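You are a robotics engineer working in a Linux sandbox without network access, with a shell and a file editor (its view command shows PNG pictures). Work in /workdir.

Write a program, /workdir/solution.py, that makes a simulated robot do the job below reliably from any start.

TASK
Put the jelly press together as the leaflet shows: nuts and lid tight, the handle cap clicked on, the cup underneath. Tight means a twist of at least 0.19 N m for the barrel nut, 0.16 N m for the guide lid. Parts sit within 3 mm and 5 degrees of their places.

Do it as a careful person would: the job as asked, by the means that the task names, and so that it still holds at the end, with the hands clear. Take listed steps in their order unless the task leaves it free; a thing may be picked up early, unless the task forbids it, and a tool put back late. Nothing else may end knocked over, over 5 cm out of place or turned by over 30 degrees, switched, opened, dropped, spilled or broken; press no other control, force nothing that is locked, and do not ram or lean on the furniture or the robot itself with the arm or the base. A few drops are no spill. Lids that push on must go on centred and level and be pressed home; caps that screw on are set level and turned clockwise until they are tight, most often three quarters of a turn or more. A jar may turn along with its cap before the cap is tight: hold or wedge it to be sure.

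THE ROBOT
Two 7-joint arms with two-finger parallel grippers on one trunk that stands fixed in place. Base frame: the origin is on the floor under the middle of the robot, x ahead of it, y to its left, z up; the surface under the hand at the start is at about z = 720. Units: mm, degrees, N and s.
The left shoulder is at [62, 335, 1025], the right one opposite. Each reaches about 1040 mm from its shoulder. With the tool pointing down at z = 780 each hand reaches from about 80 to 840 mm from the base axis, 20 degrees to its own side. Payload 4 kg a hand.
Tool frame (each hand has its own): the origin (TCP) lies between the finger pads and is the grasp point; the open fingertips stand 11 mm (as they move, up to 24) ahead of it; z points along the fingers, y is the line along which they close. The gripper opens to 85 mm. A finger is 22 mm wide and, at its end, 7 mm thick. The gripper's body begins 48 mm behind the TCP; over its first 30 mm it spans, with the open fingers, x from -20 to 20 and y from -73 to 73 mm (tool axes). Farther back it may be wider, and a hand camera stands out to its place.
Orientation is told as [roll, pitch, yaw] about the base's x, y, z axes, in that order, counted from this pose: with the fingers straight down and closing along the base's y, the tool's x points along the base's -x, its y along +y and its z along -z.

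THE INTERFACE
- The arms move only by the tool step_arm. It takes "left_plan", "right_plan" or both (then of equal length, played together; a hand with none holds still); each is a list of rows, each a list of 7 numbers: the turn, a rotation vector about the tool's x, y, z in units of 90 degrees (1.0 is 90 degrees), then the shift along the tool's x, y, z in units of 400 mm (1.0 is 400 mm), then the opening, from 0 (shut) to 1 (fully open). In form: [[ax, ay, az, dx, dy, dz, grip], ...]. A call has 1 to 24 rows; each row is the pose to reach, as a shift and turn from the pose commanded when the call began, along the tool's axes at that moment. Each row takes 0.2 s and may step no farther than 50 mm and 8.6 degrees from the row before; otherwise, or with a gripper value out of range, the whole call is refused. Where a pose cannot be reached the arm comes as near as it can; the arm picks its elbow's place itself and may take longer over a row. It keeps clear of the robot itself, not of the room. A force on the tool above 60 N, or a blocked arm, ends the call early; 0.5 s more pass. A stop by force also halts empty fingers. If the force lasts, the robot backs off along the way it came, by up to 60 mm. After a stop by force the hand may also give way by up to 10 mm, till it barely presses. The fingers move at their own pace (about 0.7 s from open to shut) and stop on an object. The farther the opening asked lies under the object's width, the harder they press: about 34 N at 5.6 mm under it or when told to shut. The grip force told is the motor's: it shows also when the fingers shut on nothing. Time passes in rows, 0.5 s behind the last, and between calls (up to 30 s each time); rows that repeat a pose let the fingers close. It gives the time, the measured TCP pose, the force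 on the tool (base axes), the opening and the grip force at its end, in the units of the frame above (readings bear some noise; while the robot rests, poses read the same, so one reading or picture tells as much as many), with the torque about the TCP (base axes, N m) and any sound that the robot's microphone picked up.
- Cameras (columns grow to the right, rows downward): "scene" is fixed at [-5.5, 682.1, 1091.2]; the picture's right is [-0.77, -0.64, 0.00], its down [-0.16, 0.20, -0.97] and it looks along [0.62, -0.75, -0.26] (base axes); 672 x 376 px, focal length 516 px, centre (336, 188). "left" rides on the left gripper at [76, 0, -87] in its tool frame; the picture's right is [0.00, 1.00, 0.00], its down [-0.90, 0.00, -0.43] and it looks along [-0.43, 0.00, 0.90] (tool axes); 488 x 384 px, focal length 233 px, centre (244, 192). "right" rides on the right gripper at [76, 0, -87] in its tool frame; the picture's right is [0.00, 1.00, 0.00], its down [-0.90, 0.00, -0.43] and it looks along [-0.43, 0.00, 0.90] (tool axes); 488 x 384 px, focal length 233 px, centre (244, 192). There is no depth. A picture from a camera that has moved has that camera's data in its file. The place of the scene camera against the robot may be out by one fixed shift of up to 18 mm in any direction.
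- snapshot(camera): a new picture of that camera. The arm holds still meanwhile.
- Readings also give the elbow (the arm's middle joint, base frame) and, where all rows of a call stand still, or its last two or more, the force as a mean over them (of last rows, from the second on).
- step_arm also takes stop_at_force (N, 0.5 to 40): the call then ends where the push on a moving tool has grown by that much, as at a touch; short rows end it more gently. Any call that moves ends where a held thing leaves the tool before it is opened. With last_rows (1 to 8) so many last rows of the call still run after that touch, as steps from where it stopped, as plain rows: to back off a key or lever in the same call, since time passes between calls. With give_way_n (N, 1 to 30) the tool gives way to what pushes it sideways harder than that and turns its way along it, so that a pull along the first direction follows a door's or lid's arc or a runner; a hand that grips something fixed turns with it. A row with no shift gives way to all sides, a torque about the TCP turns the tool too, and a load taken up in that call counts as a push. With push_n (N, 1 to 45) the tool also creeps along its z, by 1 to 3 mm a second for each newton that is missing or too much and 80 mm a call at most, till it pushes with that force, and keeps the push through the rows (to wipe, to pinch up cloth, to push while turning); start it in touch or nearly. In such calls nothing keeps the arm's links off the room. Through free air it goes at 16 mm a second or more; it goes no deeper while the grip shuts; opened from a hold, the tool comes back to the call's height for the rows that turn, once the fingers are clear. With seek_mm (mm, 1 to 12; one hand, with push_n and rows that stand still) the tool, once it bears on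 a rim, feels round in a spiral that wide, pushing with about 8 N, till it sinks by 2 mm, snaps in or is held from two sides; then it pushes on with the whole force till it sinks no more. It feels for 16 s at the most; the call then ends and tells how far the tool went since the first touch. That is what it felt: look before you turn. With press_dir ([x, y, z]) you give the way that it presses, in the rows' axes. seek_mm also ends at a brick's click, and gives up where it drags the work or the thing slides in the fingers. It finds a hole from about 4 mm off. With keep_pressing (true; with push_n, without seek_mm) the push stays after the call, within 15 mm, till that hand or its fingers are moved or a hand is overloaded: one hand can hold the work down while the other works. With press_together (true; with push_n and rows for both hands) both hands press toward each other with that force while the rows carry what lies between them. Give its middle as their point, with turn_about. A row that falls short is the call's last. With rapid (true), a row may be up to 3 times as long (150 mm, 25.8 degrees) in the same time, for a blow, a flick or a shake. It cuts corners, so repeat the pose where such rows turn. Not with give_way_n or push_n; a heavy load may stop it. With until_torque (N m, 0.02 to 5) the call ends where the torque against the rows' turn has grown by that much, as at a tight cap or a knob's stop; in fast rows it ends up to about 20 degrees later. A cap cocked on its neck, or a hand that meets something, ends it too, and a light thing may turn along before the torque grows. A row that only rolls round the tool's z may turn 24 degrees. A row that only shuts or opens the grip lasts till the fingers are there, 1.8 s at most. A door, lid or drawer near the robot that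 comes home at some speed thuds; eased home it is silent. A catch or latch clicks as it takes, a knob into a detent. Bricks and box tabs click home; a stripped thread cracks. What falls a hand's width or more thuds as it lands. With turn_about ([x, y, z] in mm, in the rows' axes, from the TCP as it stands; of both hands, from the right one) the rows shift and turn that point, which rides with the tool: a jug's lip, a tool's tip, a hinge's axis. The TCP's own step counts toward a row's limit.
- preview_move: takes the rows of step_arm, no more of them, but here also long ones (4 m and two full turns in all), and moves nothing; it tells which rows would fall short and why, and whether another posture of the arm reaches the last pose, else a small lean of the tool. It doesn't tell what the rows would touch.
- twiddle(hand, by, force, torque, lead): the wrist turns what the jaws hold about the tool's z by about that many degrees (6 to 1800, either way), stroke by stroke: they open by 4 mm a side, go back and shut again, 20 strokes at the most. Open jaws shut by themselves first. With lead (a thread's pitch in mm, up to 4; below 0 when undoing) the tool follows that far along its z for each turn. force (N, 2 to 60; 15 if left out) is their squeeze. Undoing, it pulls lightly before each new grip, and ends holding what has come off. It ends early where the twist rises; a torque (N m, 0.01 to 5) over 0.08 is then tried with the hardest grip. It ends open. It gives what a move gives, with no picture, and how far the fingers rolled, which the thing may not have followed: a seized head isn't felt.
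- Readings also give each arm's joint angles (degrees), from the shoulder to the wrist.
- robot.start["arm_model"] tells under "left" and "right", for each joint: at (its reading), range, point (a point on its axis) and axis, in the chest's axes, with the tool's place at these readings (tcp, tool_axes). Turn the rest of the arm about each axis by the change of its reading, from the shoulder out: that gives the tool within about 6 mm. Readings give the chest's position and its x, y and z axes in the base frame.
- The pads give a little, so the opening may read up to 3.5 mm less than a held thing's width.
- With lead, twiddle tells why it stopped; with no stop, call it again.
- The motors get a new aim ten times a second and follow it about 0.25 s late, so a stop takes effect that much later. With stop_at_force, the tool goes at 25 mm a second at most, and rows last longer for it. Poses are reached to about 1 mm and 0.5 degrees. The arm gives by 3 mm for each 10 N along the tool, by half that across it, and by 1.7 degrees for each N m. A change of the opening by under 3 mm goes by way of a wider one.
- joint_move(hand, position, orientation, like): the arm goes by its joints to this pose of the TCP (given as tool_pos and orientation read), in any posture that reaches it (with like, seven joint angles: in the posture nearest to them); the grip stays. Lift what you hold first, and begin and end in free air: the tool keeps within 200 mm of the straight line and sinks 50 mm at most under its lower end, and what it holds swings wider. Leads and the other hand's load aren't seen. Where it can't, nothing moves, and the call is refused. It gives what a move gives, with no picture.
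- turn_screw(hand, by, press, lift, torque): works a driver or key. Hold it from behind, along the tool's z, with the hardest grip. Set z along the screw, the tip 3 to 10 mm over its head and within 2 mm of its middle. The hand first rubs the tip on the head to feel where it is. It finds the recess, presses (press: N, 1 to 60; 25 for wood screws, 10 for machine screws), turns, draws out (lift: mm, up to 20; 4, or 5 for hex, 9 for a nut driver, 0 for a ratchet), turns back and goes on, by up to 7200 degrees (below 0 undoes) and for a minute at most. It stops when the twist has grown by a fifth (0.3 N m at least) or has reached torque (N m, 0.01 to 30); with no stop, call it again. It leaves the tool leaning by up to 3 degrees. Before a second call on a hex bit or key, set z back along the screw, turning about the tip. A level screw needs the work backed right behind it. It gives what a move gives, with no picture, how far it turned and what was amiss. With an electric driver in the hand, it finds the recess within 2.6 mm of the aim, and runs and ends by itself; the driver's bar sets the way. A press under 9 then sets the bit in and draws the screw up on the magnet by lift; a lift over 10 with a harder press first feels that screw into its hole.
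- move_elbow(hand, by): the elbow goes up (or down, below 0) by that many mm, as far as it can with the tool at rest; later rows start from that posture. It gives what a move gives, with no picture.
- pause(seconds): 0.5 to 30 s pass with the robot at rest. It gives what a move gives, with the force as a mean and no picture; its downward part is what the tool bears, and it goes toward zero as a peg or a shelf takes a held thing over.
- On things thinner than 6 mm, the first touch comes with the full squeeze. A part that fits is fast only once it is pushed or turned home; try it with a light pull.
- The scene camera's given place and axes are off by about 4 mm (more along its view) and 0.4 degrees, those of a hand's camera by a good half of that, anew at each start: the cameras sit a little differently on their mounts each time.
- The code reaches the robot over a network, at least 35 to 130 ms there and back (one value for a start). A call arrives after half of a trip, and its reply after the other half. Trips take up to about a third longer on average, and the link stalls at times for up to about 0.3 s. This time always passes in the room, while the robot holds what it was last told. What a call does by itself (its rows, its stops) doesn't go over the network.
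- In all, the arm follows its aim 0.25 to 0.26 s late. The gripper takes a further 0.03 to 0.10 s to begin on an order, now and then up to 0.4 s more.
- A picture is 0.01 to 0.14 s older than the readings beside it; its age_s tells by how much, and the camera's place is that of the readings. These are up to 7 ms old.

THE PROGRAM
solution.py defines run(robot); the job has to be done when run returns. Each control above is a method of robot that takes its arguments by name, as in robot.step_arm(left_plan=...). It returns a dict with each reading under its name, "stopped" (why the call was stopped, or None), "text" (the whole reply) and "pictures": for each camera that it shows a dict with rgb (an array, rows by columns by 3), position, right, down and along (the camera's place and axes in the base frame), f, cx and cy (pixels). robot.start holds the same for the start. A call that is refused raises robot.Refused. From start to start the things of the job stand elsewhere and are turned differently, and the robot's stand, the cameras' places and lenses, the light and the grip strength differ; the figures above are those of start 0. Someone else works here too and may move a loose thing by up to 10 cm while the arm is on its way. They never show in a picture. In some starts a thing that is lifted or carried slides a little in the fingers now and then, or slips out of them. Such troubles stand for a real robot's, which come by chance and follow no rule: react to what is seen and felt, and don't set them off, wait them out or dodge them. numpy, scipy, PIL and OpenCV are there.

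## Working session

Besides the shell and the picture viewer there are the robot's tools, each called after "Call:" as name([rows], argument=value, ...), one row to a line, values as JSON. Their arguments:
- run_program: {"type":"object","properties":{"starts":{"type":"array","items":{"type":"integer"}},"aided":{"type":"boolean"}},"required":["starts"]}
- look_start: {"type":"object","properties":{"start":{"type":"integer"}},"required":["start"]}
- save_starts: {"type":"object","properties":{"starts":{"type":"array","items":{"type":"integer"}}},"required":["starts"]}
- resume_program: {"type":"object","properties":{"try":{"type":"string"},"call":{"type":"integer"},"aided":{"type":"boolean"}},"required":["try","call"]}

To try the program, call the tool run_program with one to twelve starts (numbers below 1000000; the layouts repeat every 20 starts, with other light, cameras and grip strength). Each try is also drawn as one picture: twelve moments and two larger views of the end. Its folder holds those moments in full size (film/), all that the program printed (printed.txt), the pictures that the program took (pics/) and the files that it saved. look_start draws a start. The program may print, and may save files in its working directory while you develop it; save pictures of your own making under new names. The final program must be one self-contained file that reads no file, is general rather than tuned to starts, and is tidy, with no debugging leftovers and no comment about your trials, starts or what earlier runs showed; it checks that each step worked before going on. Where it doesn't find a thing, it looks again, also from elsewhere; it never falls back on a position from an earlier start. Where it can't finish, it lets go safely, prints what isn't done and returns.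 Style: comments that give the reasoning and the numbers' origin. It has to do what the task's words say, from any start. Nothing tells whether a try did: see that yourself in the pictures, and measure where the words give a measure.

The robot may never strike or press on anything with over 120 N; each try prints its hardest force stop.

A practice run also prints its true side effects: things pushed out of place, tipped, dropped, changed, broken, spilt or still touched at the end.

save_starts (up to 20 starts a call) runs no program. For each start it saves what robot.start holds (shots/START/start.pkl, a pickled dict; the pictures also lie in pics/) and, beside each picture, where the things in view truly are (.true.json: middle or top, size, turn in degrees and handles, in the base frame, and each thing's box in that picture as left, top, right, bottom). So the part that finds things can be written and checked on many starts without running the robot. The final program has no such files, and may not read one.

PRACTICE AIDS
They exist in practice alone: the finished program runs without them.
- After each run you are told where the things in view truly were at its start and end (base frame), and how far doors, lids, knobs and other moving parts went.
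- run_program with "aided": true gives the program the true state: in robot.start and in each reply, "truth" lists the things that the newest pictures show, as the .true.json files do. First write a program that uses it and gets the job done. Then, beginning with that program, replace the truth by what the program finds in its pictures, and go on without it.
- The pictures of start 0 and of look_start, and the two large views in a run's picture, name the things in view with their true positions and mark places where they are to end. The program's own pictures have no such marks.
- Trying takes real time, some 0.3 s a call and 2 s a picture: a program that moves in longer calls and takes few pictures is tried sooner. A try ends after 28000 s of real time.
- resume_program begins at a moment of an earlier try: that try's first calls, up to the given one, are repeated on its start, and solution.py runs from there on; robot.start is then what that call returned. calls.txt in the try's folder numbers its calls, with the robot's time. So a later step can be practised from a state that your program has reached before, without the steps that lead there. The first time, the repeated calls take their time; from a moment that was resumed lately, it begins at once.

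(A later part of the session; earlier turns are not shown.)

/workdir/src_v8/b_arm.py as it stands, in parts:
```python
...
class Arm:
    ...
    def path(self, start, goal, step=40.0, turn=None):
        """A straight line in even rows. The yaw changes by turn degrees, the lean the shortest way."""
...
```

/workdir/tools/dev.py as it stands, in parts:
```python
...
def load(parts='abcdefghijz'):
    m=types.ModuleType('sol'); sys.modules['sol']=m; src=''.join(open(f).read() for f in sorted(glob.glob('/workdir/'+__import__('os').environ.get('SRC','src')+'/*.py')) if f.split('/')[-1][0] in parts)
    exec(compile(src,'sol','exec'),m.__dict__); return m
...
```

Call:
run_program(starts=[136,137,138,139,140,141,142,143,144,145,146,147])

```text
start 136: the program ran to its end; ended at 919 s after 502 calls; force stops 0; side effects: none; picture: runs/031_start136/film.png
truly, at the start (base frame, mm): press stand middle [518.0, 22.0, 779.0], turned -173.0 degrees; catch cup middle [358.0, -136.0, 741.0], turned -92.0 degrees; press barrel middle [428.0, 182.0, 750.0], turned -159.0 degrees; pierced basket middle [363.0, 30.0, 753.0], turned 135.0 degrees; plunger middle [491.0, -122.0, 784.0], turned 96.0 degrees; handle bar middle [441.0, -138.0, 727.0], turned 89.0 degrees; barrel nut middle [293.0, 50.0, 728.0], turned -156.0 degrees; barrel nut middle [315.0, 105.0, 728.0], turned -23.0 degrees; guide lid middle [585.0, -154.0, 736.0], turned 26.0 degrees; handle cap middle [396.0, -67.0, 728.0], turned 156.0 degrees; address label middle [618.0, 326.0, 795.0], turned -90.0 degrees; red tape gun middle [422.0, 323.0, 749.0], turned 2.0 degrees; label feeder middle [651.0, 326.0, 757.0], turned -90.0 degrees; leaflet middle [748.0, 37.0, 853.0], turned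 -90.0 degrees; brown carton right top flap middle [568.0, 496.0, 724.0], turned to -0.0 degrees (shut 90.0, open 0.0); brown carton right wall middle [447.0, 496.0, 724.0], turned to 2.0 degrees (shut 90.0, open 0.0)
truly, at the end (base frame, mm): press stand middle [518.0, 22.0, 779.0], turned -173.0 degrees; catch cup middle [514.0, 57.0, 755.0], turned -173.0 degrees; press barrel middle [516.0, 31.0, 822.0], turned -174.0 degrees; plunger middle [516.0, 32.0, 862.0], turned 106.0 degrees; handle bar middle [516.0, 32.0, 910.0], turned 6.0 degrees; barrel nut middle [452.0, 24.0, 830.0], turned 180.0 degrees; barrel nut middle [582.0, 39.0, 830.0], turned -26.0 degrees; guide lid middle [516.0, 31.0, 858.0], turned 52.0 degrees; handle cap middle [516.0, 32.0, 925.0], turned 162.0 degrees; brown carton back wall middle [447.0, 526.0, 731.0], turned to 178.0 degrees (shut 90.0, open 0.0); brown carton right wall middle [447.0, 496.0, 724.0], turned to 2.0 degrees (shut 90.0, open 0.0); red tape gun middle [422.0, 323.0, 749.0], turned 2.0 degrees; address label middle [618.0, 326.0, 795.0], turned -90.0 degrees; brown carton back bottom flap middle [322.0, 526.0, 731.0], turned to 0.0 degrees (shut 90.0, open 0.0); brown carton back top flap middle [572.0, 526.0, 731.0], turned to 0.0 degrees (shut 90.0, open 0.0); brown carton left wall middle [447.0, 696.0, 728.0], turned to 2.0 degrees (shut 90.0, open 0.0)
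truly, parts that move: brown carton right top flap turns from 90 (shut) to 0 (open) degrees: -0 at the start, -0 to -0 on the way, -0 at the end; brown carton right wall turns from 90 (shut) to 0 (open) degrees: 2 at the start, 2 to 2 on the way, 2 at the end; brown carton back wall turns from 90 (shut) to 0 (open) degrees: 178 at the start, 178 to 178 on the way, 178 at the end; brown carton back bottom flap turns from 90 (shut) to 0 (open) degrees: 0 at the start, 0 to 0 on the way, 0 at the end; brown carton right bottom flap turns from 90 (shut) to 0 (open) degrees: -0 at the start, -0 to -0 on the way, -0 at the end; brown carton back top flap turns from 90 (shut) to 0 (open) degrees: 0 at the start, 0 to 0 on the way, 0 at the end; brown carton left wall turns from 90 (shut) to 0 (open) degrees: 2 at the start, 2 to 2 on the way, 2 at the end
carrying the cup: stopped in row 9 (left hand): the held thing left the tool; the commanded pose is now the measured one
The press is put together.

start 137: the program ran to its end; ended at 761 s after 462 calls; force stops 0; side effects: none; picture: runs/031_start137/film.png
truly, at the start (base frame, mm): press stand middle [500.0, 68.0, 779.0], turned -90.0 degrees; catch cup middle [338.0, -46.0, 741.0], turned 52.0 degrees; press barrel middle [522.0, 246.0, 750.0], turned 1.0 degrees; pierced basket middle [387.0, 216.0, 753.0], turned -136.0 degrees; plunger middle [507.0, -115.0, 784.0], turned -98.0 degrees; handle bar middle [308.0, 240.0, 727.0], turned 90.0 degrees; barrel nut middle [636.0, 137.0, 728.0], turned -113.0 degrees; barrel nut middle [441.0, -111.0, 728.0], turned -78.0 degrees; guide lid middle [602.0, -89.0, 736.0], turned -8.0 degrees; handle cap middle [319.0, 133.0, 728.0], turned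 166.0 degrees; address label middle [618.0, 376.0, 795.0], turned -90.0 degrees; red tape gun middle [421.0, 373.0, 749.0], turned 2.0 degrees; label feeder middle [651.0, 376.0, 757.0], turned -90.0 degrees; leaflet middle [783.0, 82.0, 853.0], turned -93.0 degrees
truly, at the end (base frame, mm): press stand middle [500.0, 68.0, 779.0], turned -90.0 degrees; catch cup middle [464.0, 68.0, 755.0], turned -90.0 degrees; press barrel middle [490.0, 68.0, 822.0], turned -91.0 degrees; pierced basket middle [490.0, 67.0, 828.0], turned -148.0 degrees; plunger middle [490.0, 68.0, 862.0], turned -84.0 degrees; handle bar middle [490.0, 68.0, 910.0], turned 90.0 degrees; barrel nut middle [490.0, 133.0, 830.0], turned -149.0 degrees; barrel nut middle [490.0, 3.0, 830.0], turned -99.0 degrees; guide lid middle [490.0, 68.0, 858.0], turned 2.0 degrees; red tape gun middle [421.0, 373.0, 749.0], turned 2.0 degrees; address label middle [618.0, 376.0, 795.0], turned -90.0 degrees; brown carton right wall middle [447.0, 546.0, 724.0], turned to 2.0 degrees (shut 90.0, open 0.0); brown carton back wall middle [447.0, 576.0, 731.0], turned to 178.0 degrees (shut 90.0, open 0.0); brown carton right bottom flap middle [325.0, 546.0, 724.0], turned to -0.0 degrees (shut 90.0, open 0.0); brown carton back bottom flap middle [321.0, 576.0, 731.0], turned to 0.0 degrees (shut 90.0, open 0.0); label feeder middle [651.0, 376.0, 757.0], turned -90.0 degrees
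truly, parts that move: brown carton right wall turns from 90 (shut) to 0 (open) degrees: 2 at the start, 2 to 2 on the way, 2 at the end; brown carton back wall turns from 90 (shut) to 0 (open) degrees: 178 at the start, 178 to 178 on the way, 178 at the end; brown carton right top flap turns from 90 (shut) to 0 (open) degrees: -0 at the start, -0 to -0 on the way, -0 at the end; brown carton right bottom flap turns from 90 (shut) to 0 (open) degrees: -0 at the start, -0 to -0 on the way, -0 at the end; brown carton back bottom flap turns from 90 (shut) to 0 (open) degrees: 0 at the start, 0 to 0 on the way, 0 at the end; brown carton back top flap turns from 90 (shut) to 0 (open) degrees: 0 at the start, 0 to 0 on the way, 0 at the end
The press is put together.

start 138: the program ran to its end; ended at 789 s after 465 calls; force stops 0; side effects: none; picture: runs/031_start138/film.png
truly, at the start (base frame, mm): press stand middle [450.0, -32.0, 779.0], turned -90.0 degrees; catch cup middle [296.0, -143.0, 741.0], turned -95.0 degrees; press barrel middle [477.0, 135.0, 750.0], turned 18.0 degrees; pierced basket middle [263.0, 153.0, 753.0], turned -24.0 degrees; plunger middle [425.0, -184.0, 784.0], turned 31.0 degrees; handle bar middle [265.0, -22.0, 727.0], turned -84.0 degrees; barrel nut middle [572.0, -56.0, 728.0], turned 155.0 degrees; barrel nut middle [336.0, -74.0, 728.0], turned 131.0 degrees; guide lid middle [554.0, -174.0, 736.0], turned 49.0 degrees; handle cap middle [576.0, 14.0, 728.0], turned 178.0 degrees; address label middle [568.0, 276.0, 795.0], turned -90.0 degrees; red tape gun middle [371.0, 273.0, 749.0], turned 2.0 degrees; leaflet middle [719.0, -28.0, 853.0], turned -90.0 degrees; label feeder middle [601.0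, 276.0, 757.0], turned -90.0 degrees
truly, at the end (base frame, mm): press stand middle [450.0, -31.0, 779.0], turned -91.0 degrees; catch cup middle [414.0, -31.0, 755.0], turned -91.0 degrees; press barrel middle [441.0, -32.0, 822.0], turned -91.0 degrees; plunger middle [442.0, -31.0, 862.0], turned 44.0 degrees; handle bar middle [441.0, -31.0, 910.0], turned -90.0 degrees; barrel nut middle [439.0, -96.0, 830.0], turned 137.0 degrees; barrel nut middle [441.0, 34.0, 830.0], turned 111.0 degrees; guide lid middle [441.0, -32.0, 858.0], turned 62.0 degrees; handle cap middle [442.0, -31.0, 925.0], turned 162.0 degrees; address label middle [568.0, 276.0, 795.0], turned -90.0 degrees; red tape gun middle [371.0, 273.0, 749.0], turned 2.0 degrees; label feeder middle [601.0, 276.0, 757.0], turned -90.0 degrees; leaflet middle [748.0, 566.0, 853.0], turned -90.0 degrees
truly, parts that move: brown carton right wall turns from 90 (shut) to 0 (open) degrees: 2 at the start, 2 to 2 on the way, 2 at the end; brown carton back top flap turns from 90 (shut) to 0 (open) degrees: 0 at the start, 0 to 0 on the way, 0 at the end; brown carton right top flap turns from 90 (shut) to 0 (open) degrees: -0 at the start, -0 to -0 on the way, -0 at the end; brown carton back wall turns from 90 (shut) to 0 (open) degrees: 178 at the start, 178 to 178 on the way, 178 at the end; brown carton back bottom flap turns from 90 (shut) to 0 (open) degrees: 0 at the start, 0 to 0 on the way, 0 at the end; brown carton right bottom flap turns from 90 (shut) to 0 (open) degrees: -0 at the start, -0 to -0 on the way, -0 at the end; brown carton left wall turns from 90 (shut) to 0 (open) degrees: 2 at the start, 2 to 2 on the way, 2 at the end
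The press is put together.

start 139: the program ran to its end; ended at 1006 s after 553 calls; force stops 0; side effects: none; picture: runs/031_start139/film.png
truly, at the start (base frame, mm): press stand middle [576.0, 17.0, 779.0], turned -138.0 degrees; catch cup middle [375.0, 35.0, 741.0], turned 118.0 degrees; press barrel middle [699.0, 138.0, 750.0], turned -56.0 degrees; pierced basket middle [601.0, 252.0, 753.0], turned 54.0 degrees; plunger middle [736.0, -28.0, 784.0], turned 73.0 degrees; handle bar middle [444.0, 115.0, 727.0], turned 149.0 degrees; barrel nut middle [422.0, -38.0, 728.0], turned 40.0 degrees; barrel nut middle [507.0, 190.0, 728.0], turned -27.0 degrees; guide lid middle [570.0, -196.0, 736.0], turned 46.0 degrees; handle cap middle [477.0, 155.0, 728.0], turned 19.0 degrees; red tape gun middle [739.0, 284.0, 749.0], turned -43.0 degrees; leaflet middle [796.0, -184.0, 853.0], turned -136.0 degrees; address label middle [880.0, 147.0, 795.0], turned -135.0 degrees
truly, at the end (base frame, mm): press stand middle [576.0, 17.0, 779.0], turned -138.0 degrees; catch cup middle [553.0, 44.0, 755.0], turned -138.0 degrees; press barrel middle [570.0, 25.0, 822.0], turned -138.0 degrees; plunger middle [570.0, 25.0, 862.0], turned 76.0 degrees; handle bar middle [570.0, 26.0, 910.0], turned -138.0 degrees; barrel nut middle [521.0, -19.0, 830.0], turned 17.0 degrees; barrel nut middle [618.0, 68.0, 830.0], turned -52.0 degrees; guide lid middle [570.0, 25.0, 858.0], turned 69.0 degrees; handle cap middle [570.0, 25.0, 925.0], turned -1.0 degrees
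truly, parts that move: brown carton right top flap turns from 90 (shut) to 0 (open) degrees: -0 at the start, -0 to -0 on the way, -0 at the end; brown carton back wall turns from 90 (shut) to 0 (open) degrees: 178 at the start, 178 to 178 on the way, 178 at the end; brown carton right wall turns from 90 (shut) to 0 (open) degrees: 2 at the start, 2 to 2 on the way, 2 at the end; brown carton right bottom flap turns from 90 (shut) to 0 (open) degrees: -0 at the start, -0 to -0 on the way, -0 at the end; brown carton back bottom flap turns from 90 (shut) to 0 (open) degrees: 0 at the start, 0 to 0 on the way, 0 at the end; brown carton back top flap turns from 90 (shut) to 0 (open) degrees: 0 at the start, 0 to 0 on the way, 0 at the end
carrying the basket: stopped in row 12 (left hand): the held thing left the tool; the commanded pose is now the measured one
carrying the basket: stopped in row 3 (left hand): the held thing left the tool; the commanded pose is now the measured one
carrying the cup: stopped in row 10 (right hand): the held thing left the tool; the commanded pose is now the measured one
The press is put together.

start 140: the program ran to its end; ended at 775 s after 447 calls; force stops 0; side effects: none; picture: runs/031_start140/film.png
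truly, at the start (base frame, mm): press stand middle [500.0, 68.0, 779.0], turned -90.0 degrees; catch cup middle [318.0, -54.0, 741.0], turned -17.0 degrees; press barrel middle [525.0, 244.0, 750.0], turned -3.0 degrees; pierced basket middle [354.0, 228.0, 753.0], turned -80.0 degrees; plunger middle [614.0, 166.0, 784.0], turned 71.0 degrees; handle bar middle [345.0, 103.0, 727.0], turned -81.0 degrees; barrel nut middle [634.0, 40.0, 728.0], turned -12.0 degrees; barrel nut middle [287.0, 45.0, 728.0], turned -151.0 degrees; guide lid middle [565.0, -86.0, 736.0], turned 63.0 degrees; handle cap middle [605.0, 113.0, 728.0], turned 19.0 degrees; address label middle [618.0, 376.0, 795.0], turned -90.0 degrees; red tape gun middle [422.0, 373.0, 749.0], turned 2.0 degrees; label feeder middle [651.0, 376.0, 757.0], turned -90.0 degrees; leaflet middle [779.0, 74.0, 853.0], turned -89.0 degrees; brown carton right wall middle [447.0, 546.0, 724.0], turned to 2.0 degrees (shut 90.0, open 0.0)
truly, at the end (base frame, mm): press stand middle [500.0, 68.0, 779.0], turned -90.0 degrees; catch cup middle [464.0, 67.0, 755.0], turned -90.0 degrees; press barrel middle [490.0, 68.0, 822.0], turned -90.0 degrees; plunger middle [491.0, 68.0, 862.0], turned 66.0 degrees; handle bar middle [490.0, 67.0, 910.0], turned -90.0 degrees; barrel nut middle [490.0, 133.0, 830.0], turned -29.0 degrees; barrel nut middle [490.0, 3.0, 830.0], turned -166.0 degrees; guide lid middle [490.0, 68.0, 858.0], turned 75.0 degrees; handle cap middle [491.0, 68.0, 925.0], turned 11.0 degrees; red tape gun middle [422.0, 373.0, 749.0], turned 2.0 degrees; address label middle [618.0, 376.0, 795.0], turned -90.0 degrees; brown carton back wall middle [447.0, 576.0, 731.0], turned to 178.0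 degrees (shut 90.0, open 0.0); brown carton right bottom flap middle [326.0, 546.0, 724.0], turned to -0.0 degrees (shut 90.0, open 0.0); brown carton back bottom flap middle [322.0, 576.0, 731.0], turned to 0.0 degrees (shut 90.0, open 0.0); brown carton back top flap middle [572.0, 576.0, 731.0], turned to 0.0 degrees (shut 90.0, open 0.0); label feeder middle [651.0, 376.0, 757.0], turned -90.0 degrees
truly, parts that move: brown carton right wall turns from 90 (shut) to 0 (open) degrees: 2 at the start, 2 to 2 on the way, 2 at the end; brown carton back wall turns from 90 (shut) to 0 (open) degrees: 178 at the start, 178 to 178 on the way, 178 at the end; brown carton right top flap turns from 90 (shut) to 0 (open) degrees: -0 at the start, -0 to -0 on the way, -0 at the end; brown carton right bottom flap turns from 90 (shut) to 0 (open) degrees: -0 at the start, -0 to -0 on the way, -0 at the end; brown carton back bottom flap turns from 90 (shut) to 0 (open) degrees: 0 at the start, 0 to 0 on the way, 0 at the end; brown carton back top flap turns from 90 (shut) to 0 (open) degrees: 0 at the start, 0 to 0 on the way, 0 at the end
The press is put together.

start 141: the program ran to its end; ended at 1006 s after 585 calls; force stops 0; side effects: none; picture: runs/031_start141/film.png
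truly, at the start (base frame, mm): press stand middle [578.0, 13.0, 779.0], turned -135.0 degrees; catch cup middle [419.0, -51.0, 741.0], turned 130.0 degrees; press barrel middle [728.0, 92.0, 750.0], turned -57.0 degrees; pierced basket middle [543.0, 153.0, 753.0], turned -101.0 degrees; plunger middle [594.0, -163.0, 784.0], turned 75.0 degrees; handle bar middle [488.0, 215.0, 727.0], turned -145.0 degrees; barrel nut middle [602.0, 234.0, 728.0], turned -164.0 degrees; barrel nut middle [402.0, 87.0, 728.0], turned -84.0 degrees; guide lid middle [508.0, -150.0, 736.0], turned 42.0 degrees; handle cap middle [351.0, 44.0, 728.0], turned 104.0 degrees; leaflet middle [775.0, -170.0, 853.0], turned -135.0 degrees; red tape gun middle [739.0, 284.0, 749.0], turned -43.0 degrees; address label middle [880.0, 147.0, 795.0], turned -135.0 degrees
truly, at the end (base frame, mm): press stand middle [578.0, 13.0, 779.0], turned -135.0 degrees; catch cup middle [553.0, 38.0, 755.0], turned -135.0 degrees; press barrel middle [572.0, 20.0, 822.0], turned -135.0 degrees; plunger middle [572.0, 20.0, 862.0], turned 99.0 degrees; handle bar middle [572.0, 20.0, 910.0], turned -135.0 degrees; barrel nut middle [617.0, 66.0, 830.0], turned 156.0 degrees; barrel nut middle [525.0, -26.0, 830.0], turned -126.0 degrees; guide lid middle [572.0, 20.0, 858.0], turned 69.0 degrees; handle cap middle [572.0, 20.0, 925.0], turned 108.0 degrees
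truly, parts that move: brown carton back top flap turns from 90 (shut) to 0 (open) degrees: 0 at the start, 0 to 0 on the way, 0 at the end; brown carton back wall turns from 90 (shut) to 0 (open) degrees: 178 at the start, 178 to 178 on the way, 178 at the end; brown carton right bottom flap turns from 90 (shut) to 0 (open) degrees: -0 at the start, -0 to -0 on the way, -0 at the end; brown carton back bottom flap turns from 90 (shut) to 0 (open) degrees: 0 at the start, 0 to 0 on the way, 0 at the end
the nut is no longer where it was
carrying the plunger: stopped in row 7 (right hand): the held thing left the tool; the commanded pose is now the measured one
The press is put together.

start 142: the program ran to its end; ended at 825 s after 472 calls; force stops 0; side effects: none; picture: runs/031_start142/film.png
truly, at the start (base frame, mm): press stand middle [498.0, 74.0, 779.0], turned -89.0 degrees; catch cup middle [339.0, -88.0, 741.0], turned 26.0 degrees; press barrel middle [541.0, 232.0, 750.0], turned -21.0 degrees; pierced basket middle [318.0, 258.0, 753.0], turned 74.0 degrees; plunger middle [453.0, -137.0, 784.0], turned 152.0 degrees; handle bar middle [302.0, 128.0, 727.0], turned -11.0 degrees; barrel nut middle [477.0, -62.0, 728.0], turned 126.0 degrees; barrel nut middle [328.0, 59.0, 728.0], turned -113.0 degrees; guide lid middle [576.0, -77.0, 736.0], turned -104.0 degrees; handle cap middle [607.0, 114.0, 728.0], turned 149.0 degrees; red tape gun middle [421.0, 373.0, 749.0], turned 2.0 degrees; address label middle [618.0, 376.0, 795.0], turned -90.0 degrees; leaflet middle [747.0, 74.0, 853.0], turned -91.0 degrees
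truly, at the end (base frame, mm): press stand middle [498.0, 74.0, 779.0], turned -89.0 degrees; catch cup middle [462.0, 74.0, 755.0], turned -89.0 degrees; press barrel middle [488.0, 75.0, 822.0], turned -90.0 degrees; plunger middle [488.0, 75.0, 862.0], turned 174.0 degrees; handle bar middle [488.0, 74.0, 910.0], turned -90.0 degrees; barrel nut middle [488.0, 9.0, 830.0], turned 114.0 degrees; barrel nut middle [487.0, 139.0, 830.0], turned -110.0 degrees; guide lid middle [488.0, 75.0, 858.0], turned -95.0 degrees; handle cap middle [488.0, 74.0, 926.0], turned 139.0 degrees; red tape gun middle [421.0, 373.0, 749.0], turned 2.0 degrees; address label middle [618.0, 376.0, 795.0], turned -90.0 degrees; brown carton right wall middle [447.0, 546.0, 724.0], turned to 2.0 degrees (shut 90.0, open 0.0); brown carton back wall middle [447.0, 576.0, 731.0], turned to 178.0 degrees (shut 90.0, open 0.0); brown carton back bottom flap middle [321.0, 576.0, 731.0], turned to 0.0 degrees (shut 90.0, open 0.0); brown carton right top flap middle [568.0, 546.0, 724.0], turned to -0.0 degrees (shut 90.0, open 0.0); brown carton back top flap middle [572.0, 576.0, 731.0], turned to 0.0 degrees (shut 90.0, open 0.0)
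truly, parts that move: brown carton right wall turns from 90 (shut) to 0 (open) degrees: 2 at the start, 2 to 2 on the way, 2 at the end; brown carton back wall turns from 90 (shut) to 0 (open) degrees: 178 at the start, 178 to 178 on the way, 178 at the end; brown carton right top flap turns from 90 (shut) to 0 (open) degrees: -0 at the start, -0 to -0 on the way, -0 at the end; brown carton right bottom flap turns from 90 (shut) to 0 (open) degrees: -0 at the start, -0 to -0 on the way, -0 at the end; brown carton back bottom flap turns from 90 (shut) to 0 (open) degrees: 0 at the start, 0 to 0 on the way, 0 at the end; brown carton back top flap turns from 90 (shut) to 0 (open) degrees: 0 at the start, 0 to 0 on the way, 0 at the end
The press is put together.

start 143: the program ran to its end; ended at 815 s after 477 calls; force stops 0; side effects: none; picture: runs/031_start143/film.png
truly, at the start (base frame, mm): press stand middle [568.0, 15.0, 779.0], turned 94.0 degrees; catch cup middle [411.0, -147.0, 741.0], turned 78.0 degrees; press barrel middle [547.0, 200.0, 750.0], turned -5.0 degrees; pierced basket middle [366.0, 208.0, 753.0], turned -120.0 degrees; plunger middle [531.0, -146.0, 784.0], turned -110.0 degrees; handle bar middle [372.0, 44.0, 727.0], turned -88.0 degrees; barrel nut middle [420.0, -13.0, 728.0], turned -126.0 degrees; barrel nut middle [445.0, 119.0, 728.0], turned -100.0 degrees; guide lid middle [698.0, -171.0, 736.0], turned -80.0 degrees; handle cap middle [362.0, -54.0, 728.0], turned -137.0 degrees; red tape gun middle [471.0, 323.0, 749.0], turned 2.0 degrees; address label middle [668.0, 326.0, 795.0], turned -90.0 degrees; label feeder middle [701.0, 326.0, 757.0], turned -90.0 degrees; brown carton right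 wall middle [497.0, 496.0, 724.0], turned to 2.0 degrees (shut 90.0, open 0.0); brown carton right bottom flap middle [375.0, 496.0, 724.0], turned to -0.0 degrees (shut 90.0, open 0.0); brown carton back wall middle [497.0, 526.0, 731.0], turned to 178.0 degrees (shut 90.0, open 0.0)
truly, at the end (base frame, mm): press stand middle [568.0, 15.0, 779.0], turned 94.0 degrees; catch cup middle [603.0, 18.0, 755.0], turned 94.0 degrees; press barrel middle [578.0, 16.0, 822.0], turned -86.0 degrees; plunger middle [578.0, 16.0, 862.0], turned -93.0 degrees; handle bar middle [578.0, 17.0, 910.0], turned -85.0 degrees; barrel nut middle [582.0, -49.0, 830.0], turned -136.0 degrees; barrel nut middle [573.0, 81.0, 830.0], turned -115.0 degrees; guide lid middle [578.0, 16.0, 858.0], turned -65.0 degrees; handle cap middle [578.0, 16.0, 925.0], turned -143.0 degrees; brown carton back wall middle [497.0, 526.0, 731.0], turned to 178.0 degrees (shut 90.0, open 0.0); brown carton back bottom flap middle [371.0, 526.0, 731.0], turned to 0.0 degrees (shut 90.0, open 0.0); brown carton right bottom flap middle [375.0, 496.0, 724.0], turned to -0.0 degrees (shut 90.0, open 0.0); red tape gun middle [471.0, 323.0, 749.0], turned 2.0 degrees; address label middle [668.0, 326.0, 795.0], turned -90.0 degrees; brown carton back top flap middle [622.0, 526.0, 731.0], turned to 0.0 degrees (shut 90.0, open 0.0); brown carton front bottom flap middle [371.0, 666.0, 722.0], turned to 0.0 degrees (shut 90.0, open 0.0)
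truly, parts that move: brown carton right wall turns from 90 (shut) to 0 (open) degrees: 2 at the start, 2 to 2 on the way, 2 at the end; brown carton right bottom flap turns from 90 (shut) to 0 (open) degrees: -0 at the start, -0 to -0 on the way, -0 at the end; brown carton back wall turns from 90 (shut) to 0 (open) degrees: 178 at the start, 178 to 178 on the way, 178 at the end; brown carton right top flap turns from 90 (shut) to 0 (open) degrees: -0 at the start, -0 to -0 on the way, -0 at the end; brown carton back bottom flap turns from 90 (shut) to 0 (open) degrees: 0 at the start, 0 to 0 on the way, 0 at the end; brown carton back top flap turns from 90 (shut) to 0 (open) degrees: 0 at the start, 0 to 0 on the way, 0 at the end; brown carton front bottom flap turns from 90 (shut) to 0 (open) degrees: 0 at the start, 0 to 0 on the way, 0 at the end
The press is put together.

start 144: the program ran to its end; ended at 772 s after 477 calls; force stops 0; side effects: none; picture: runs/031_start144/film.png
truly, at the start (base frame, mm): press stand middle [450.0, 18.0, 779.0], turned -90.0 degrees; catch cup middle [282.0, -120.0, 741.0], turned 91.0 degrees; press barrel middle [489.0, 183.0, 750.0], turned 177.0 degrees; pierced basket middle [278.0, 202.0, 753.0], turned 161.0 degrees; plunger middle [449.0, -110.0, 784.0], turned -29.0 degrees; handle bar middle [289.0, 99.0, 727.0], turned -53.0 degrees; barrel nut middle [257.0, 15.0, 728.0], turned 165.0 degrees; barrel nut middle [302.0, 18.0, 728.0], turned -75.0 degrees; guide lid middle [579.0, -114.0, 736.0], turned 0.0 degrees; handle cap middle [205.0, 31.0, 728.0], turned 53.0 degrees; address label middle [568.0, 326.0, 795.0], turned -90.0 degrees; red tape gun middle [371.0, 323.0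, 749.0], turned 2.0 degrees; label feeder middle [601.0, 326.0, 757.0], turned -90.0 degrees; leaflet middle [733.0, 27.0, 853.0], turned -89.0 degrees
truly, at the end (base frame, mm): press stand middle [450.0, 18.0, 779.0], turned -90.0 degrees; catch cup middle [413.0, 18.0, 755.0], turned -90.0 degrees; press barrel middle [440.0, 17.0, 822.0], turned 91.0 degrees; pierced basket middle [439.0, 18.0, 828.0], turned 131.0 degrees; plunger middle [440.0, 18.0, 862.0], turned -8.0 degrees; handle bar middle [439.0, 17.0, 910.0], turned -90.0 degrees; barrel nut middle [440.0, -47.0, 830.0], turned 147.0 degrees; barrel nut middle [440.0, 83.0, 830.0], turned -88.0 degrees; guide lid middle [440.0, 17.0, 858.0], turned 29.0 degrees; handle cap middle [440.0, 18.0, 926.0], turned 23.0 degrees; address label middle [568.0, 326.0, 795.0], turned -90.0 degrees; brown carton back wall middle [397.0, 526.0, 731.0], turned to 178.0 degrees (shut 90.0, open 0.0); brown carton right wall middle [397.0, 496.0, 724.0], turned to 2.0 degrees (shut 90.0, open 0.0); brown carton back top flap middle [522.0, 526.0, 731.0], turned to 0.0 degrees (shut 90.0, open 0.0); red tape gun middle [371.0, 323.0, 749.0], turned 2.0 degrees; brown carton back bottom flap middle [271.0, 526.0, 731.0], turned to 0.0 degrees (shut 90.0, open 0.0)
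truly, parts that move: brown carton right top flap turns from 90 (shut) to 0 (open) degrees: -0 at the start, -0 to -0 on the way, -0 at the end; brown carton back top flap turns from 90 (shut) to 0 (open) degrees: 0 at the start, 0 to 0 on the way, 0 at the end; brown carton right wall turns from 90 (shut) to 0 (open) degrees: 2 at the start, 2 to 2 on the way, 2 at the end; brown carton back wall turns from 90 (shut) to 0 (open) degrees: 178 at the start, 178 to 178 on the way, 178 at the end; brown carton right bottom flap turns from 90 (shut) to 0 (open) degrees: -0 at the start, -0 to -0 on the way, -0 at the end; brown carton back bottom flap turns from 90 (shut) to 0 (open) degrees: 0 at the start, 0 to 0 on the way, 0 at the end
The press is put together.

start 145: the program ran to its end; ended at 818 s after 472 calls; force stops 0; side effects: none; picture: runs/031_start145/film.png
truly, at the start (base frame, mm): press stand middle [544.0, 57.0, 779.0], turned 179.0 degrees; catch cup middle [314.0, -35.0, 741.0], turned -4.0 degrees; press barrel middle [575.0, 223.0, 750.0], turned -27.0 degrees; pierced basket middle [378.0, 113.0, 753.0], turned 146.0 degrees; plunger middle [404.0, -53.0, 784.0], turned 56.0 degrees; handle bar middle [284.0, 91.0, 727.0], turned -94.0 degrees; barrel nut middle [355.0, 202.0, 728.0], turned 45.0 degrees; barrel nut middle [437.0, -119.0, 728.0], turned -57.0 degrees; guide lid middle [588.0, -83.0, 736.0], turned 35.0 degrees; handle cap middle [308.0, 229.0, 728.0], turned -38.0 degrees; address label middle [618.0, 376.0, 795.0], turned -90.0 degrees; red tape gun middle [421.0, 373.0, 749.0], turned 2.0 degrees; label feeder middle [651.0, 376.0, 757.0], turned -90.0 degrees; leaflet middle [777.0, 77.0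, 853.0], turned -93.0 degrees; brown carton right wall middle [447.0, 546.0, 724.0], turned to 2.0 degrees (shut 90.0, open 0.0); brown carton right top flap middle [568.0, 546.0, 724.0], turned to -0.0 degrees (shut 90.0, open 0.0)
truly, at the end (base frame, mm): press stand middle [544.0, 57.0, 779.0], turned 179.0 degrees; catch cup middle [545.0, 93.0, 755.0], turned 179.0 degrees; press barrel middle [545.0, 67.0, 822.0], turned -1.0 degrees; plunger middle [545.0, 67.0, 862.0], turned 75.0 degrees; handle bar middle [544.0, 67.0, 910.0], turned -1.0 degrees; barrel nut middle [479.0, 69.0, 830.0], turned 15.0 degrees; barrel nut middle [609.0, 66.0, 830.0], turned -61.0 degrees; guide lid middle [545.0, 67.0, 858.0], turned 58.0 degrees; handle cap middle [544.0, 67.0, 926.0], turned -60.0 degrees; red tape gun middle [421.0, 373.0, 749.0], turned 2.0 degrees; address label middle [618.0, 376.0, 795.0], turned -90.0 degrees; brown carton back wall middle [447.0, 576.0, 731.0], turned to 178.0 degrees (shut 90.0, open 0.0); brown carton back bottom flap middle [321.0, 576.0, 731.0], turned to 0.0 degrees (shut 90.0, open 0.0); brown carton back top flap middle [572.0, 576.0, 731.0], turned to 0.0 degrees (shut 90.0, open 0.0); label feeder middle [651.0, 376.0, 757.0], turned -90.0 degrees; brown carton left wall middle [447.0, 746.0, 728.0], turned to 2.0 degrees (shut 90.0, open 0.0)
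truly, parts that move: brown carton right wall turns from 90 (shut) to 0 (open) degrees: 2 at the start, 2 to 2 on the way, 2 at the end; brown carton right top flap turns from 90 (shut) to 0 (open) degrees: -0 at the start, -0 to -0 on the way, -0 at the end; brown carton back wall turns from 90 (shut) to 0 (open) degrees: 178 at the start, 178 to 178 on the way, 178 at the end; brown carton right bottom flap turns from 90 (shut) to 0 (open) degrees: -0 at the start, -0 to -0 on the way, -0 at the end; brown carton back bottom flap turns from 90 (shut) to 0 (open) degrees: 0 at the start, 0 to 0 on the way, 0 at the end; brown carton back top flap turns from 90 (shut) to 0 (open) degrees: 0 at the start, 0 to 0 on the way, 0 at the end; brown carton left wall turns from 90 (shut) to 0 (open) degrees: 2 at the start, 2 to 2 on the way, 2 at the end
The press is put together.

start 146: the program ran to its end; ended at 781 s after 477 calls; force stops 0; side effects: none; picture: runs/031_start146/film.png
truly, at the start (base frame, mm): press stand middle [539.0, 11.0, 779.0], turned -97.0 degrees; catch cup middle [360.0, -147.0, 741.0], turned -94.0 degrees; press barrel middle [548.0, 176.0, 750.0], turned -19.0 degrees; pierced basket middle [345.0, 26.0, 753.0], turned -166.0 degrees; plunger middle [473.0, -158.0, 784.0], turned -12.0 degrees; handle bar middle [351.0, 193.0, 727.0], turned -125.0 degrees; barrel nut middle [387.0, 98.0, 728.0], turned -39.0 degrees; barrel nut middle [314.0, 94.0, 728.0], turned 88.0 degrees; guide lid middle [554.0, -142.0, 736.0], turned -65.0 degrees; handle cap middle [269.0, 167.0, 728.0], turned -164.0 degrees; red tape gun middle [421.0, 323.0, 749.0], turned 2.0 degrees; address label middle [618.0, 326.0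, 795.0], turned -90.0 degrees; leaflet middle [761.0, 32.0, 853.0], turned -89.0 degrees; label feeder middle [651.0, 326.0, 757.0], turned -90.0 degrees
truly, at the end (base frame, mm): press stand middle [539.0, 11.0, 779.0], turned -97.0 degrees; catch cup middle [503.0, 14.0, 755.0], turned -97.0 degrees; press barrel middle [528.0, 12.0, 822.0], turned -97.0 degrees; plunger middle [528.0, 12.0, 862.0], turned 15.0 degrees; handle bar middle [529.0, 13.0, 910.0], turned -97.0 degrees; barrel nut middle [537.0, 76.0, 830.0], turned -66.0 degrees; barrel nut middle [521.0, -53.0, 830.0], turned 66.0 degrees; guide lid middle [528.0, 12.0, 858.0], turned -40.0 degrees; handle cap middle [528.0, 12.0, 925.0], turned 158.0 degrees; brown carton back wall middle [447.0, 526.0, 731.0], turned to 178.0 degrees (shut 90.0, open 0.0); red tape gun middle [421.0, 323.0, 749.0], turned 2.0 degrees; address label middle [618.0, 326.0, 795.0], turned -90.0 degrees; brown carton back bottom flap middle [321.0, 526.0, 731.0], turned to 0.0 degrees (shut 90.0, open 0.0); brown carton right bottom flap middle [325.0, 496.0, 724.0], turned to -0.0 degrees (shut 90.0, open 0.0); brown carton back top flap middle [572.0, 526.0, 731.0], turned to 0.0 degrees (shut 90.0, open 0.0); brown carton left wall middle [447.0, 696.0, 728.0], turned to 2.0 degrees (shut 90.0, open 0.0)
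truly, parts that move: brown carton right top flap turns from 90 (shut) to 0 (open) degrees: -0 at the start, -0 to -0 on the way, -0 at the end; brown carton right wall turns from 90 (shut) to 0 (open) degrees: 2 at the start, 2 to 2 on the way, 2 at the end; brown carton back wall turns from 90 (shut) to 0 (open) degrees: 178 at the start, 178 to 178 on the way, 178 at the end; brown carton back bottom flap turns from 90 (shut) to 0 (open) degrees: 0 at the start, 0 to 0 on the way, 0 at the end; brown carton right bottom flap turns from 90 (shut) to 0 (open) degrees: -0 at the start, -0 to -0 on the way, -0 at the end; brown carton back top flap turns from 90 (shut) to 0 (open) degrees: 0 at the start, 0 to 0 on the way, 0 at the end; brown carton left wall turns from 90 (shut) to 0 (open) degrees: 2 at the start, 2 to 2 on the way, 2 at the end
The press is put together.

start 147: the program ran to its end; ended at 957 s after 534 calls; force stops 0; side effects: none; picture: runs/031_start147/film.png
truly, at the start (base frame, mm): press stand middle [500.0, 18.0, 779.0], turned -90.0 degrees; catch cup middle [330.0, -124.0, 741.0], turned 126.0 degrees; press barrel middle [534.0, 182.0, 750.0], turned 154.0 degrees; pierced basket middle [334.0, 170.0, 753.0], turned -30.0 degrees; plunger middle [494.0, -154.0, 784.0], turned 76.0 degrees; handle bar middle [351.0, -7.0, 727.0], turned 25.0 degrees; barrel nut middle [360.0, 79.0, 728.0], turned -25.0 degrees; barrel nut middle [419.0, 185.0, 728.0], turned 60.0 degrees; guide lid middle [576.0, -155.0, 736.0], turned 85.0 degrees; handle cap middle [420.0, -172.0, 728.0], turned -33.0 degrees; address label middle [618.0, 326.0, 795.0], turned -90.0 degrees; red tape gun middle [421.0, 323.0, 749.0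], turned 2.0 degrees; label feeder middle [651.0, 326.0, 757.0], turned -90.0 degrees; leaflet middle [738.0, 31.0, 853.0], turned -93.0 degrees; brown carton right top flap middle [568.0, 496.0, 724.0], turned to -0.0 degrees (shut 90.0, open 0.0); brown carton right wall middle [447.0, 496.0, 724.0], turned to 2.0 degrees (shut 90.0, open 0.0)
truly, at the end (base frame, mm): press stand middle [500.0, 18.0, 779.0], turned -90.0 degrees; catch cup middle [464.0, 18.0, 755.0], turned -90.0 degrees; press barrel middle [490.0, 18.0, 822.0], turned 89.0 degrees; plunger middle [490.0, 18.0, 862.0], turned 87.0 degrees; handle bar middle [490.0, 19.0, 910.0], turned 90.0 degrees; barrel nut middle [490.0, -47.0, 830.0], turned -59.0 degrees; barrel nut middle [490.0, 83.0, 830.0], turned 25.0 degrees; guide lid middle [490.0, 18.0, 858.0], turned 116.0 degrees; handle cap middle [490.0, 18.0, 926.0], turned -22.0 degrees; brown carton back wall middle [447.0, 526.0, 731.0], turned to 178.0 degrees (shut 90.0, open 0.0); red tape gun middle [421.0, 323.0, 749.0], turned 2.0 degrees; address label middle [618.0, 326.0, 795.0], turned -90.0 degrees; brown carton back top flap middle [572.0, 526.0, 731.0], turned to 0.0 degrees (shut 90.0, open 0.0); label feeder middle [651.0, 326.0, 757.0], turned -90.0 degrees; brown carton left top flap middle [568.0, 696.0, 728.0], turned to 0.0 degrees (shut 90.0, open 0.0)
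truly, parts that move: brown carton right top flap turns from 90 (shut) to 0 (open) degrees: -0 at the start, -0 to -0 on the way, -0 at the end; brown carton right wall turns from 90 (shut) to 0 (open) degrees: 2 at the start, 2 to 2 on the way, 2 at the end; brown carton back wall turns from 90 (shut) to 0 (open) degrees: 178 at the start, 178 to 178 on the way, 178 at the end; brown carton back top flap turns from 90 (shut) to 0 (open) degrees: 0 at the start, 0 to 0 on the way, 0 at the end; brown carton back bottom flap turns from 90 (shut) to 0 (open) degrees: 0 at the start, 0 to 0 on the way, 0 at the end; brown carton right bottom flap turns from 90 (shut) to 0 (open) degrees: -0 at the start, -0 to -0 on the way, -0 at the end; brown carton left top flap turns from 90 (shut) to 0 (open) degrees: 0 at the start, 0 to 0 on the way, 0 at the end
carrying the cap: stopped in row 10 (left hand): the held thing left the tool; the commanded pose is now the measured one
The press is put together.
```

```bash
cd /workdir; python3 - <<'E'
import cv2,glob,numpy as np,os,json
# the last views of each try, and the view after the basket was let go
def pics(s): return sorted([f for f in glob.glob(f'runs/031_start{s}/pics/*.png') if '/000_' not in f],key=lambda f:int(os.path.basename(f).split('_')[0]))
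ims=[cv2.imread(f) for f in pics(137)[-4:]]
cv2.imwrite('view/b.png',np.hstack(ims))
hub={136:(516,31),137:(490,68),138:(441,-32),139:(570,25),140:(490,68),141:(572,20),142:(488,75),143:(578,16),144:(440,17),145:(545,67),146:(528,12),147:(490,18)}
out=[]
for s,(x,y) in hub.items():
    row=[]
    for f in pics(s):
        j=json.load(open(f[:-3]+'json')); p=np.array(j['position']); R=np.array([j['right'],j['down'],j['along']])
        q=R@(np.array([x,y,860.])-p); uv=j['f']*q[:2]/q[2]+[j['cx'],j['cy']]
        if q[2]>50 and abs(uv[0]-244)<25 and 60<uv[1]<260:
            im=cv2.imread(f); r=j['f']*55/q[2]; k=110/r
            c=cv2.warpAffine(im,np.array([[k,0,110-k*uv[0]],[0,k,110-k*uv[1]]]),(220,220),flags=cv2.INTER_CUBIC)
            h=cv2.cvtColor(c[70:150,70:150],cv2.COLOR_BGR2HSV); gold=((h[...,0]>14)&(h[...,0]<32)&(h[...,1]>150)&(h[...,2]>50)).mean()
            cv2.putText(c,f'{s} '+os.path.basename(f)[:-4],(3,14),0,.45,(255,0,255),1); row.append((gold,c))
    i=[k for k,(g,c) in enumerate(row) if g>0.03]
    out+= [row[k][1] for k in (i[-3:] if len(i)>=3 else [0]*(3-len(i))+i)]
cv2.imwrite('view/a.png',np.vstack([np.hstack(out[i:i+9]) for i in range(0,36,9)]))
E
```

```text
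(no output)
```

View /workdir/view/b.png

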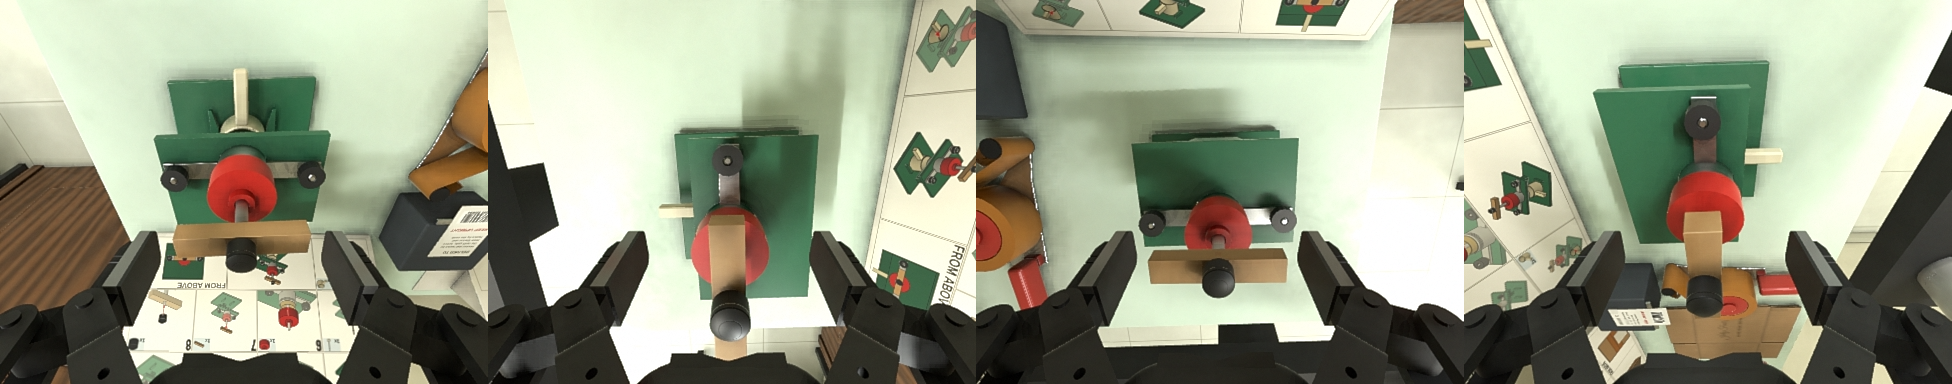

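View /workdir/runs/031_start137/film.png

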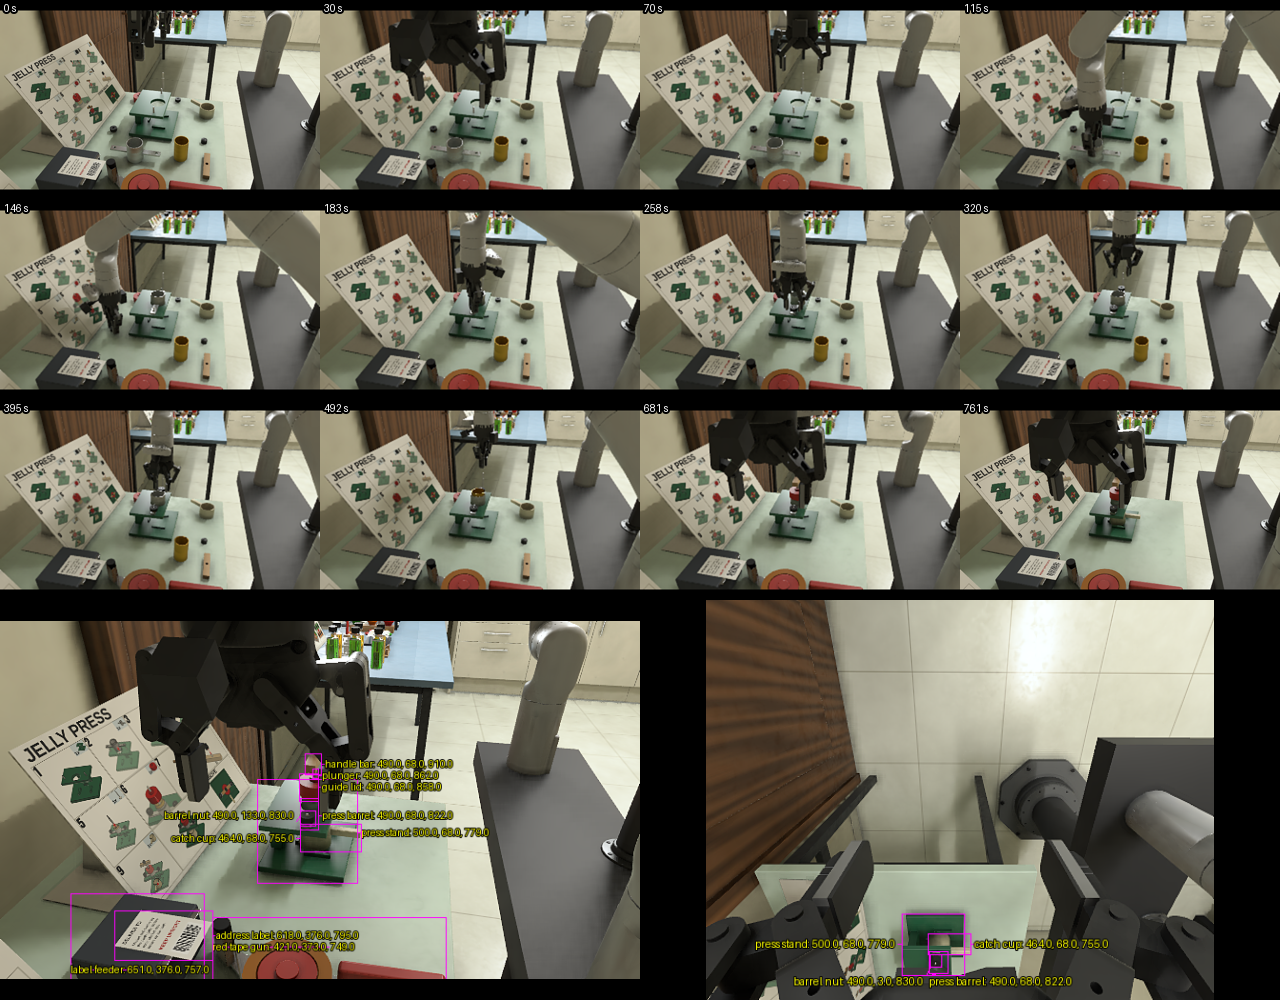

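View /workdir/view/a.png

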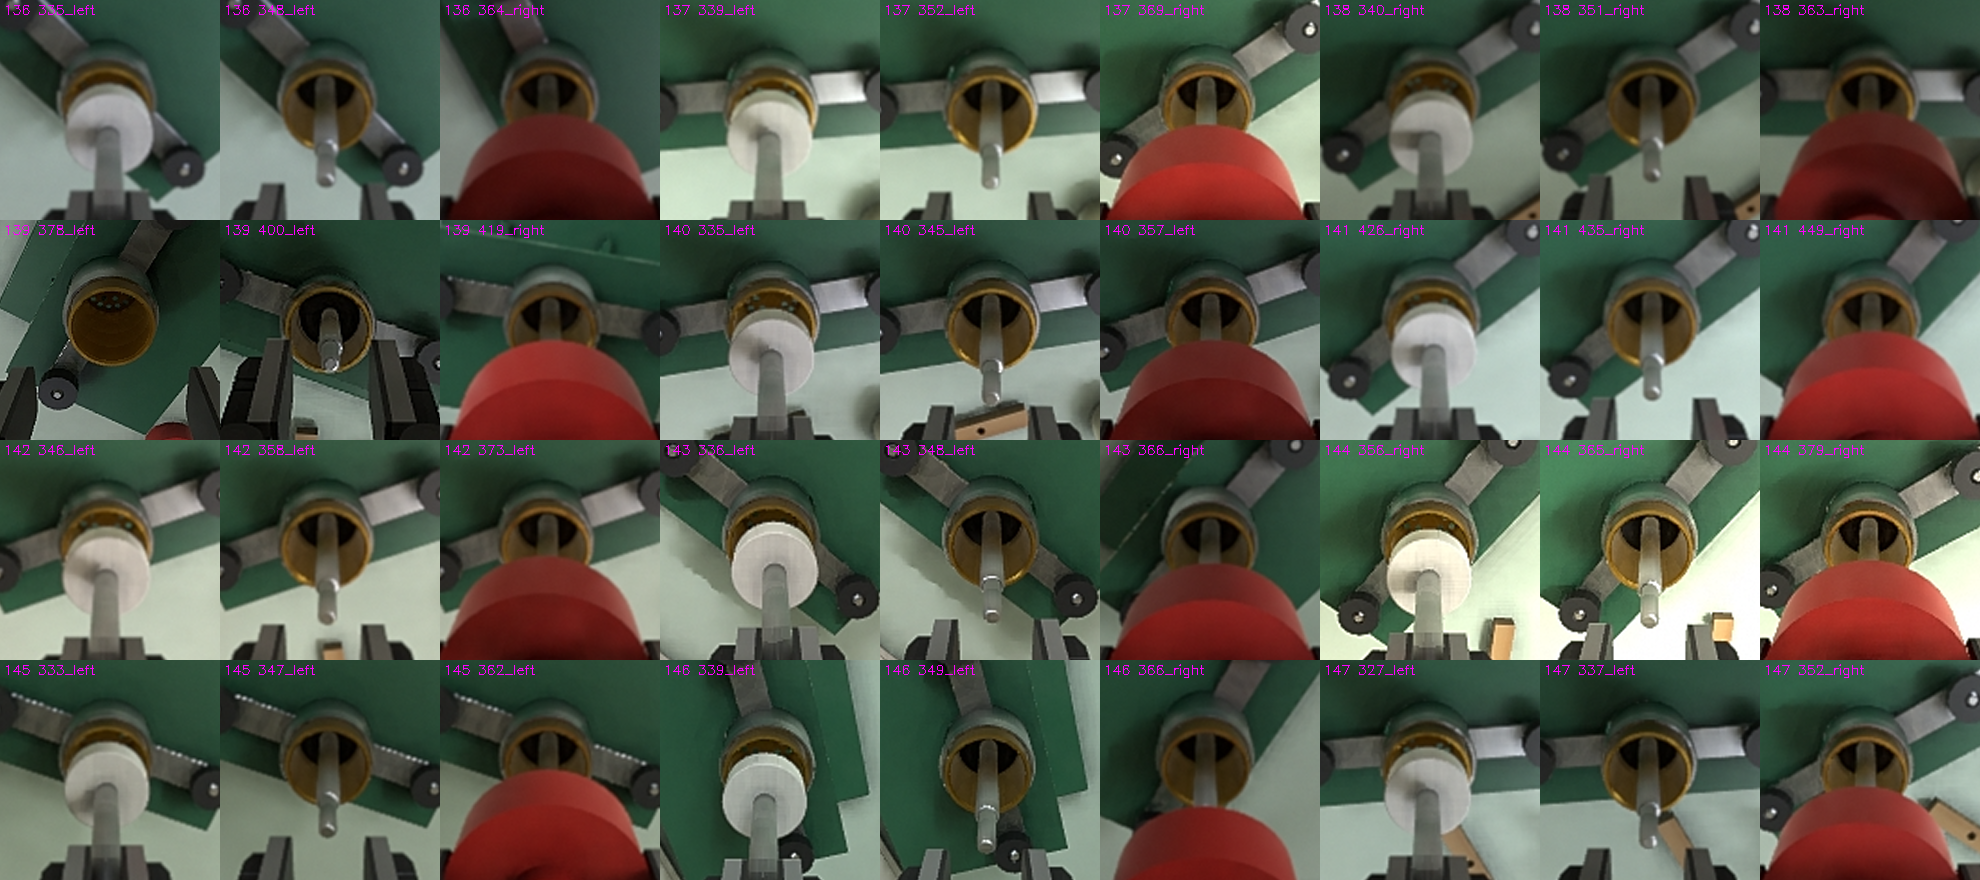

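```bash
cd /workdir; cmp solution.py old/solution_v8_final.py && echo same
```

```text
same
```

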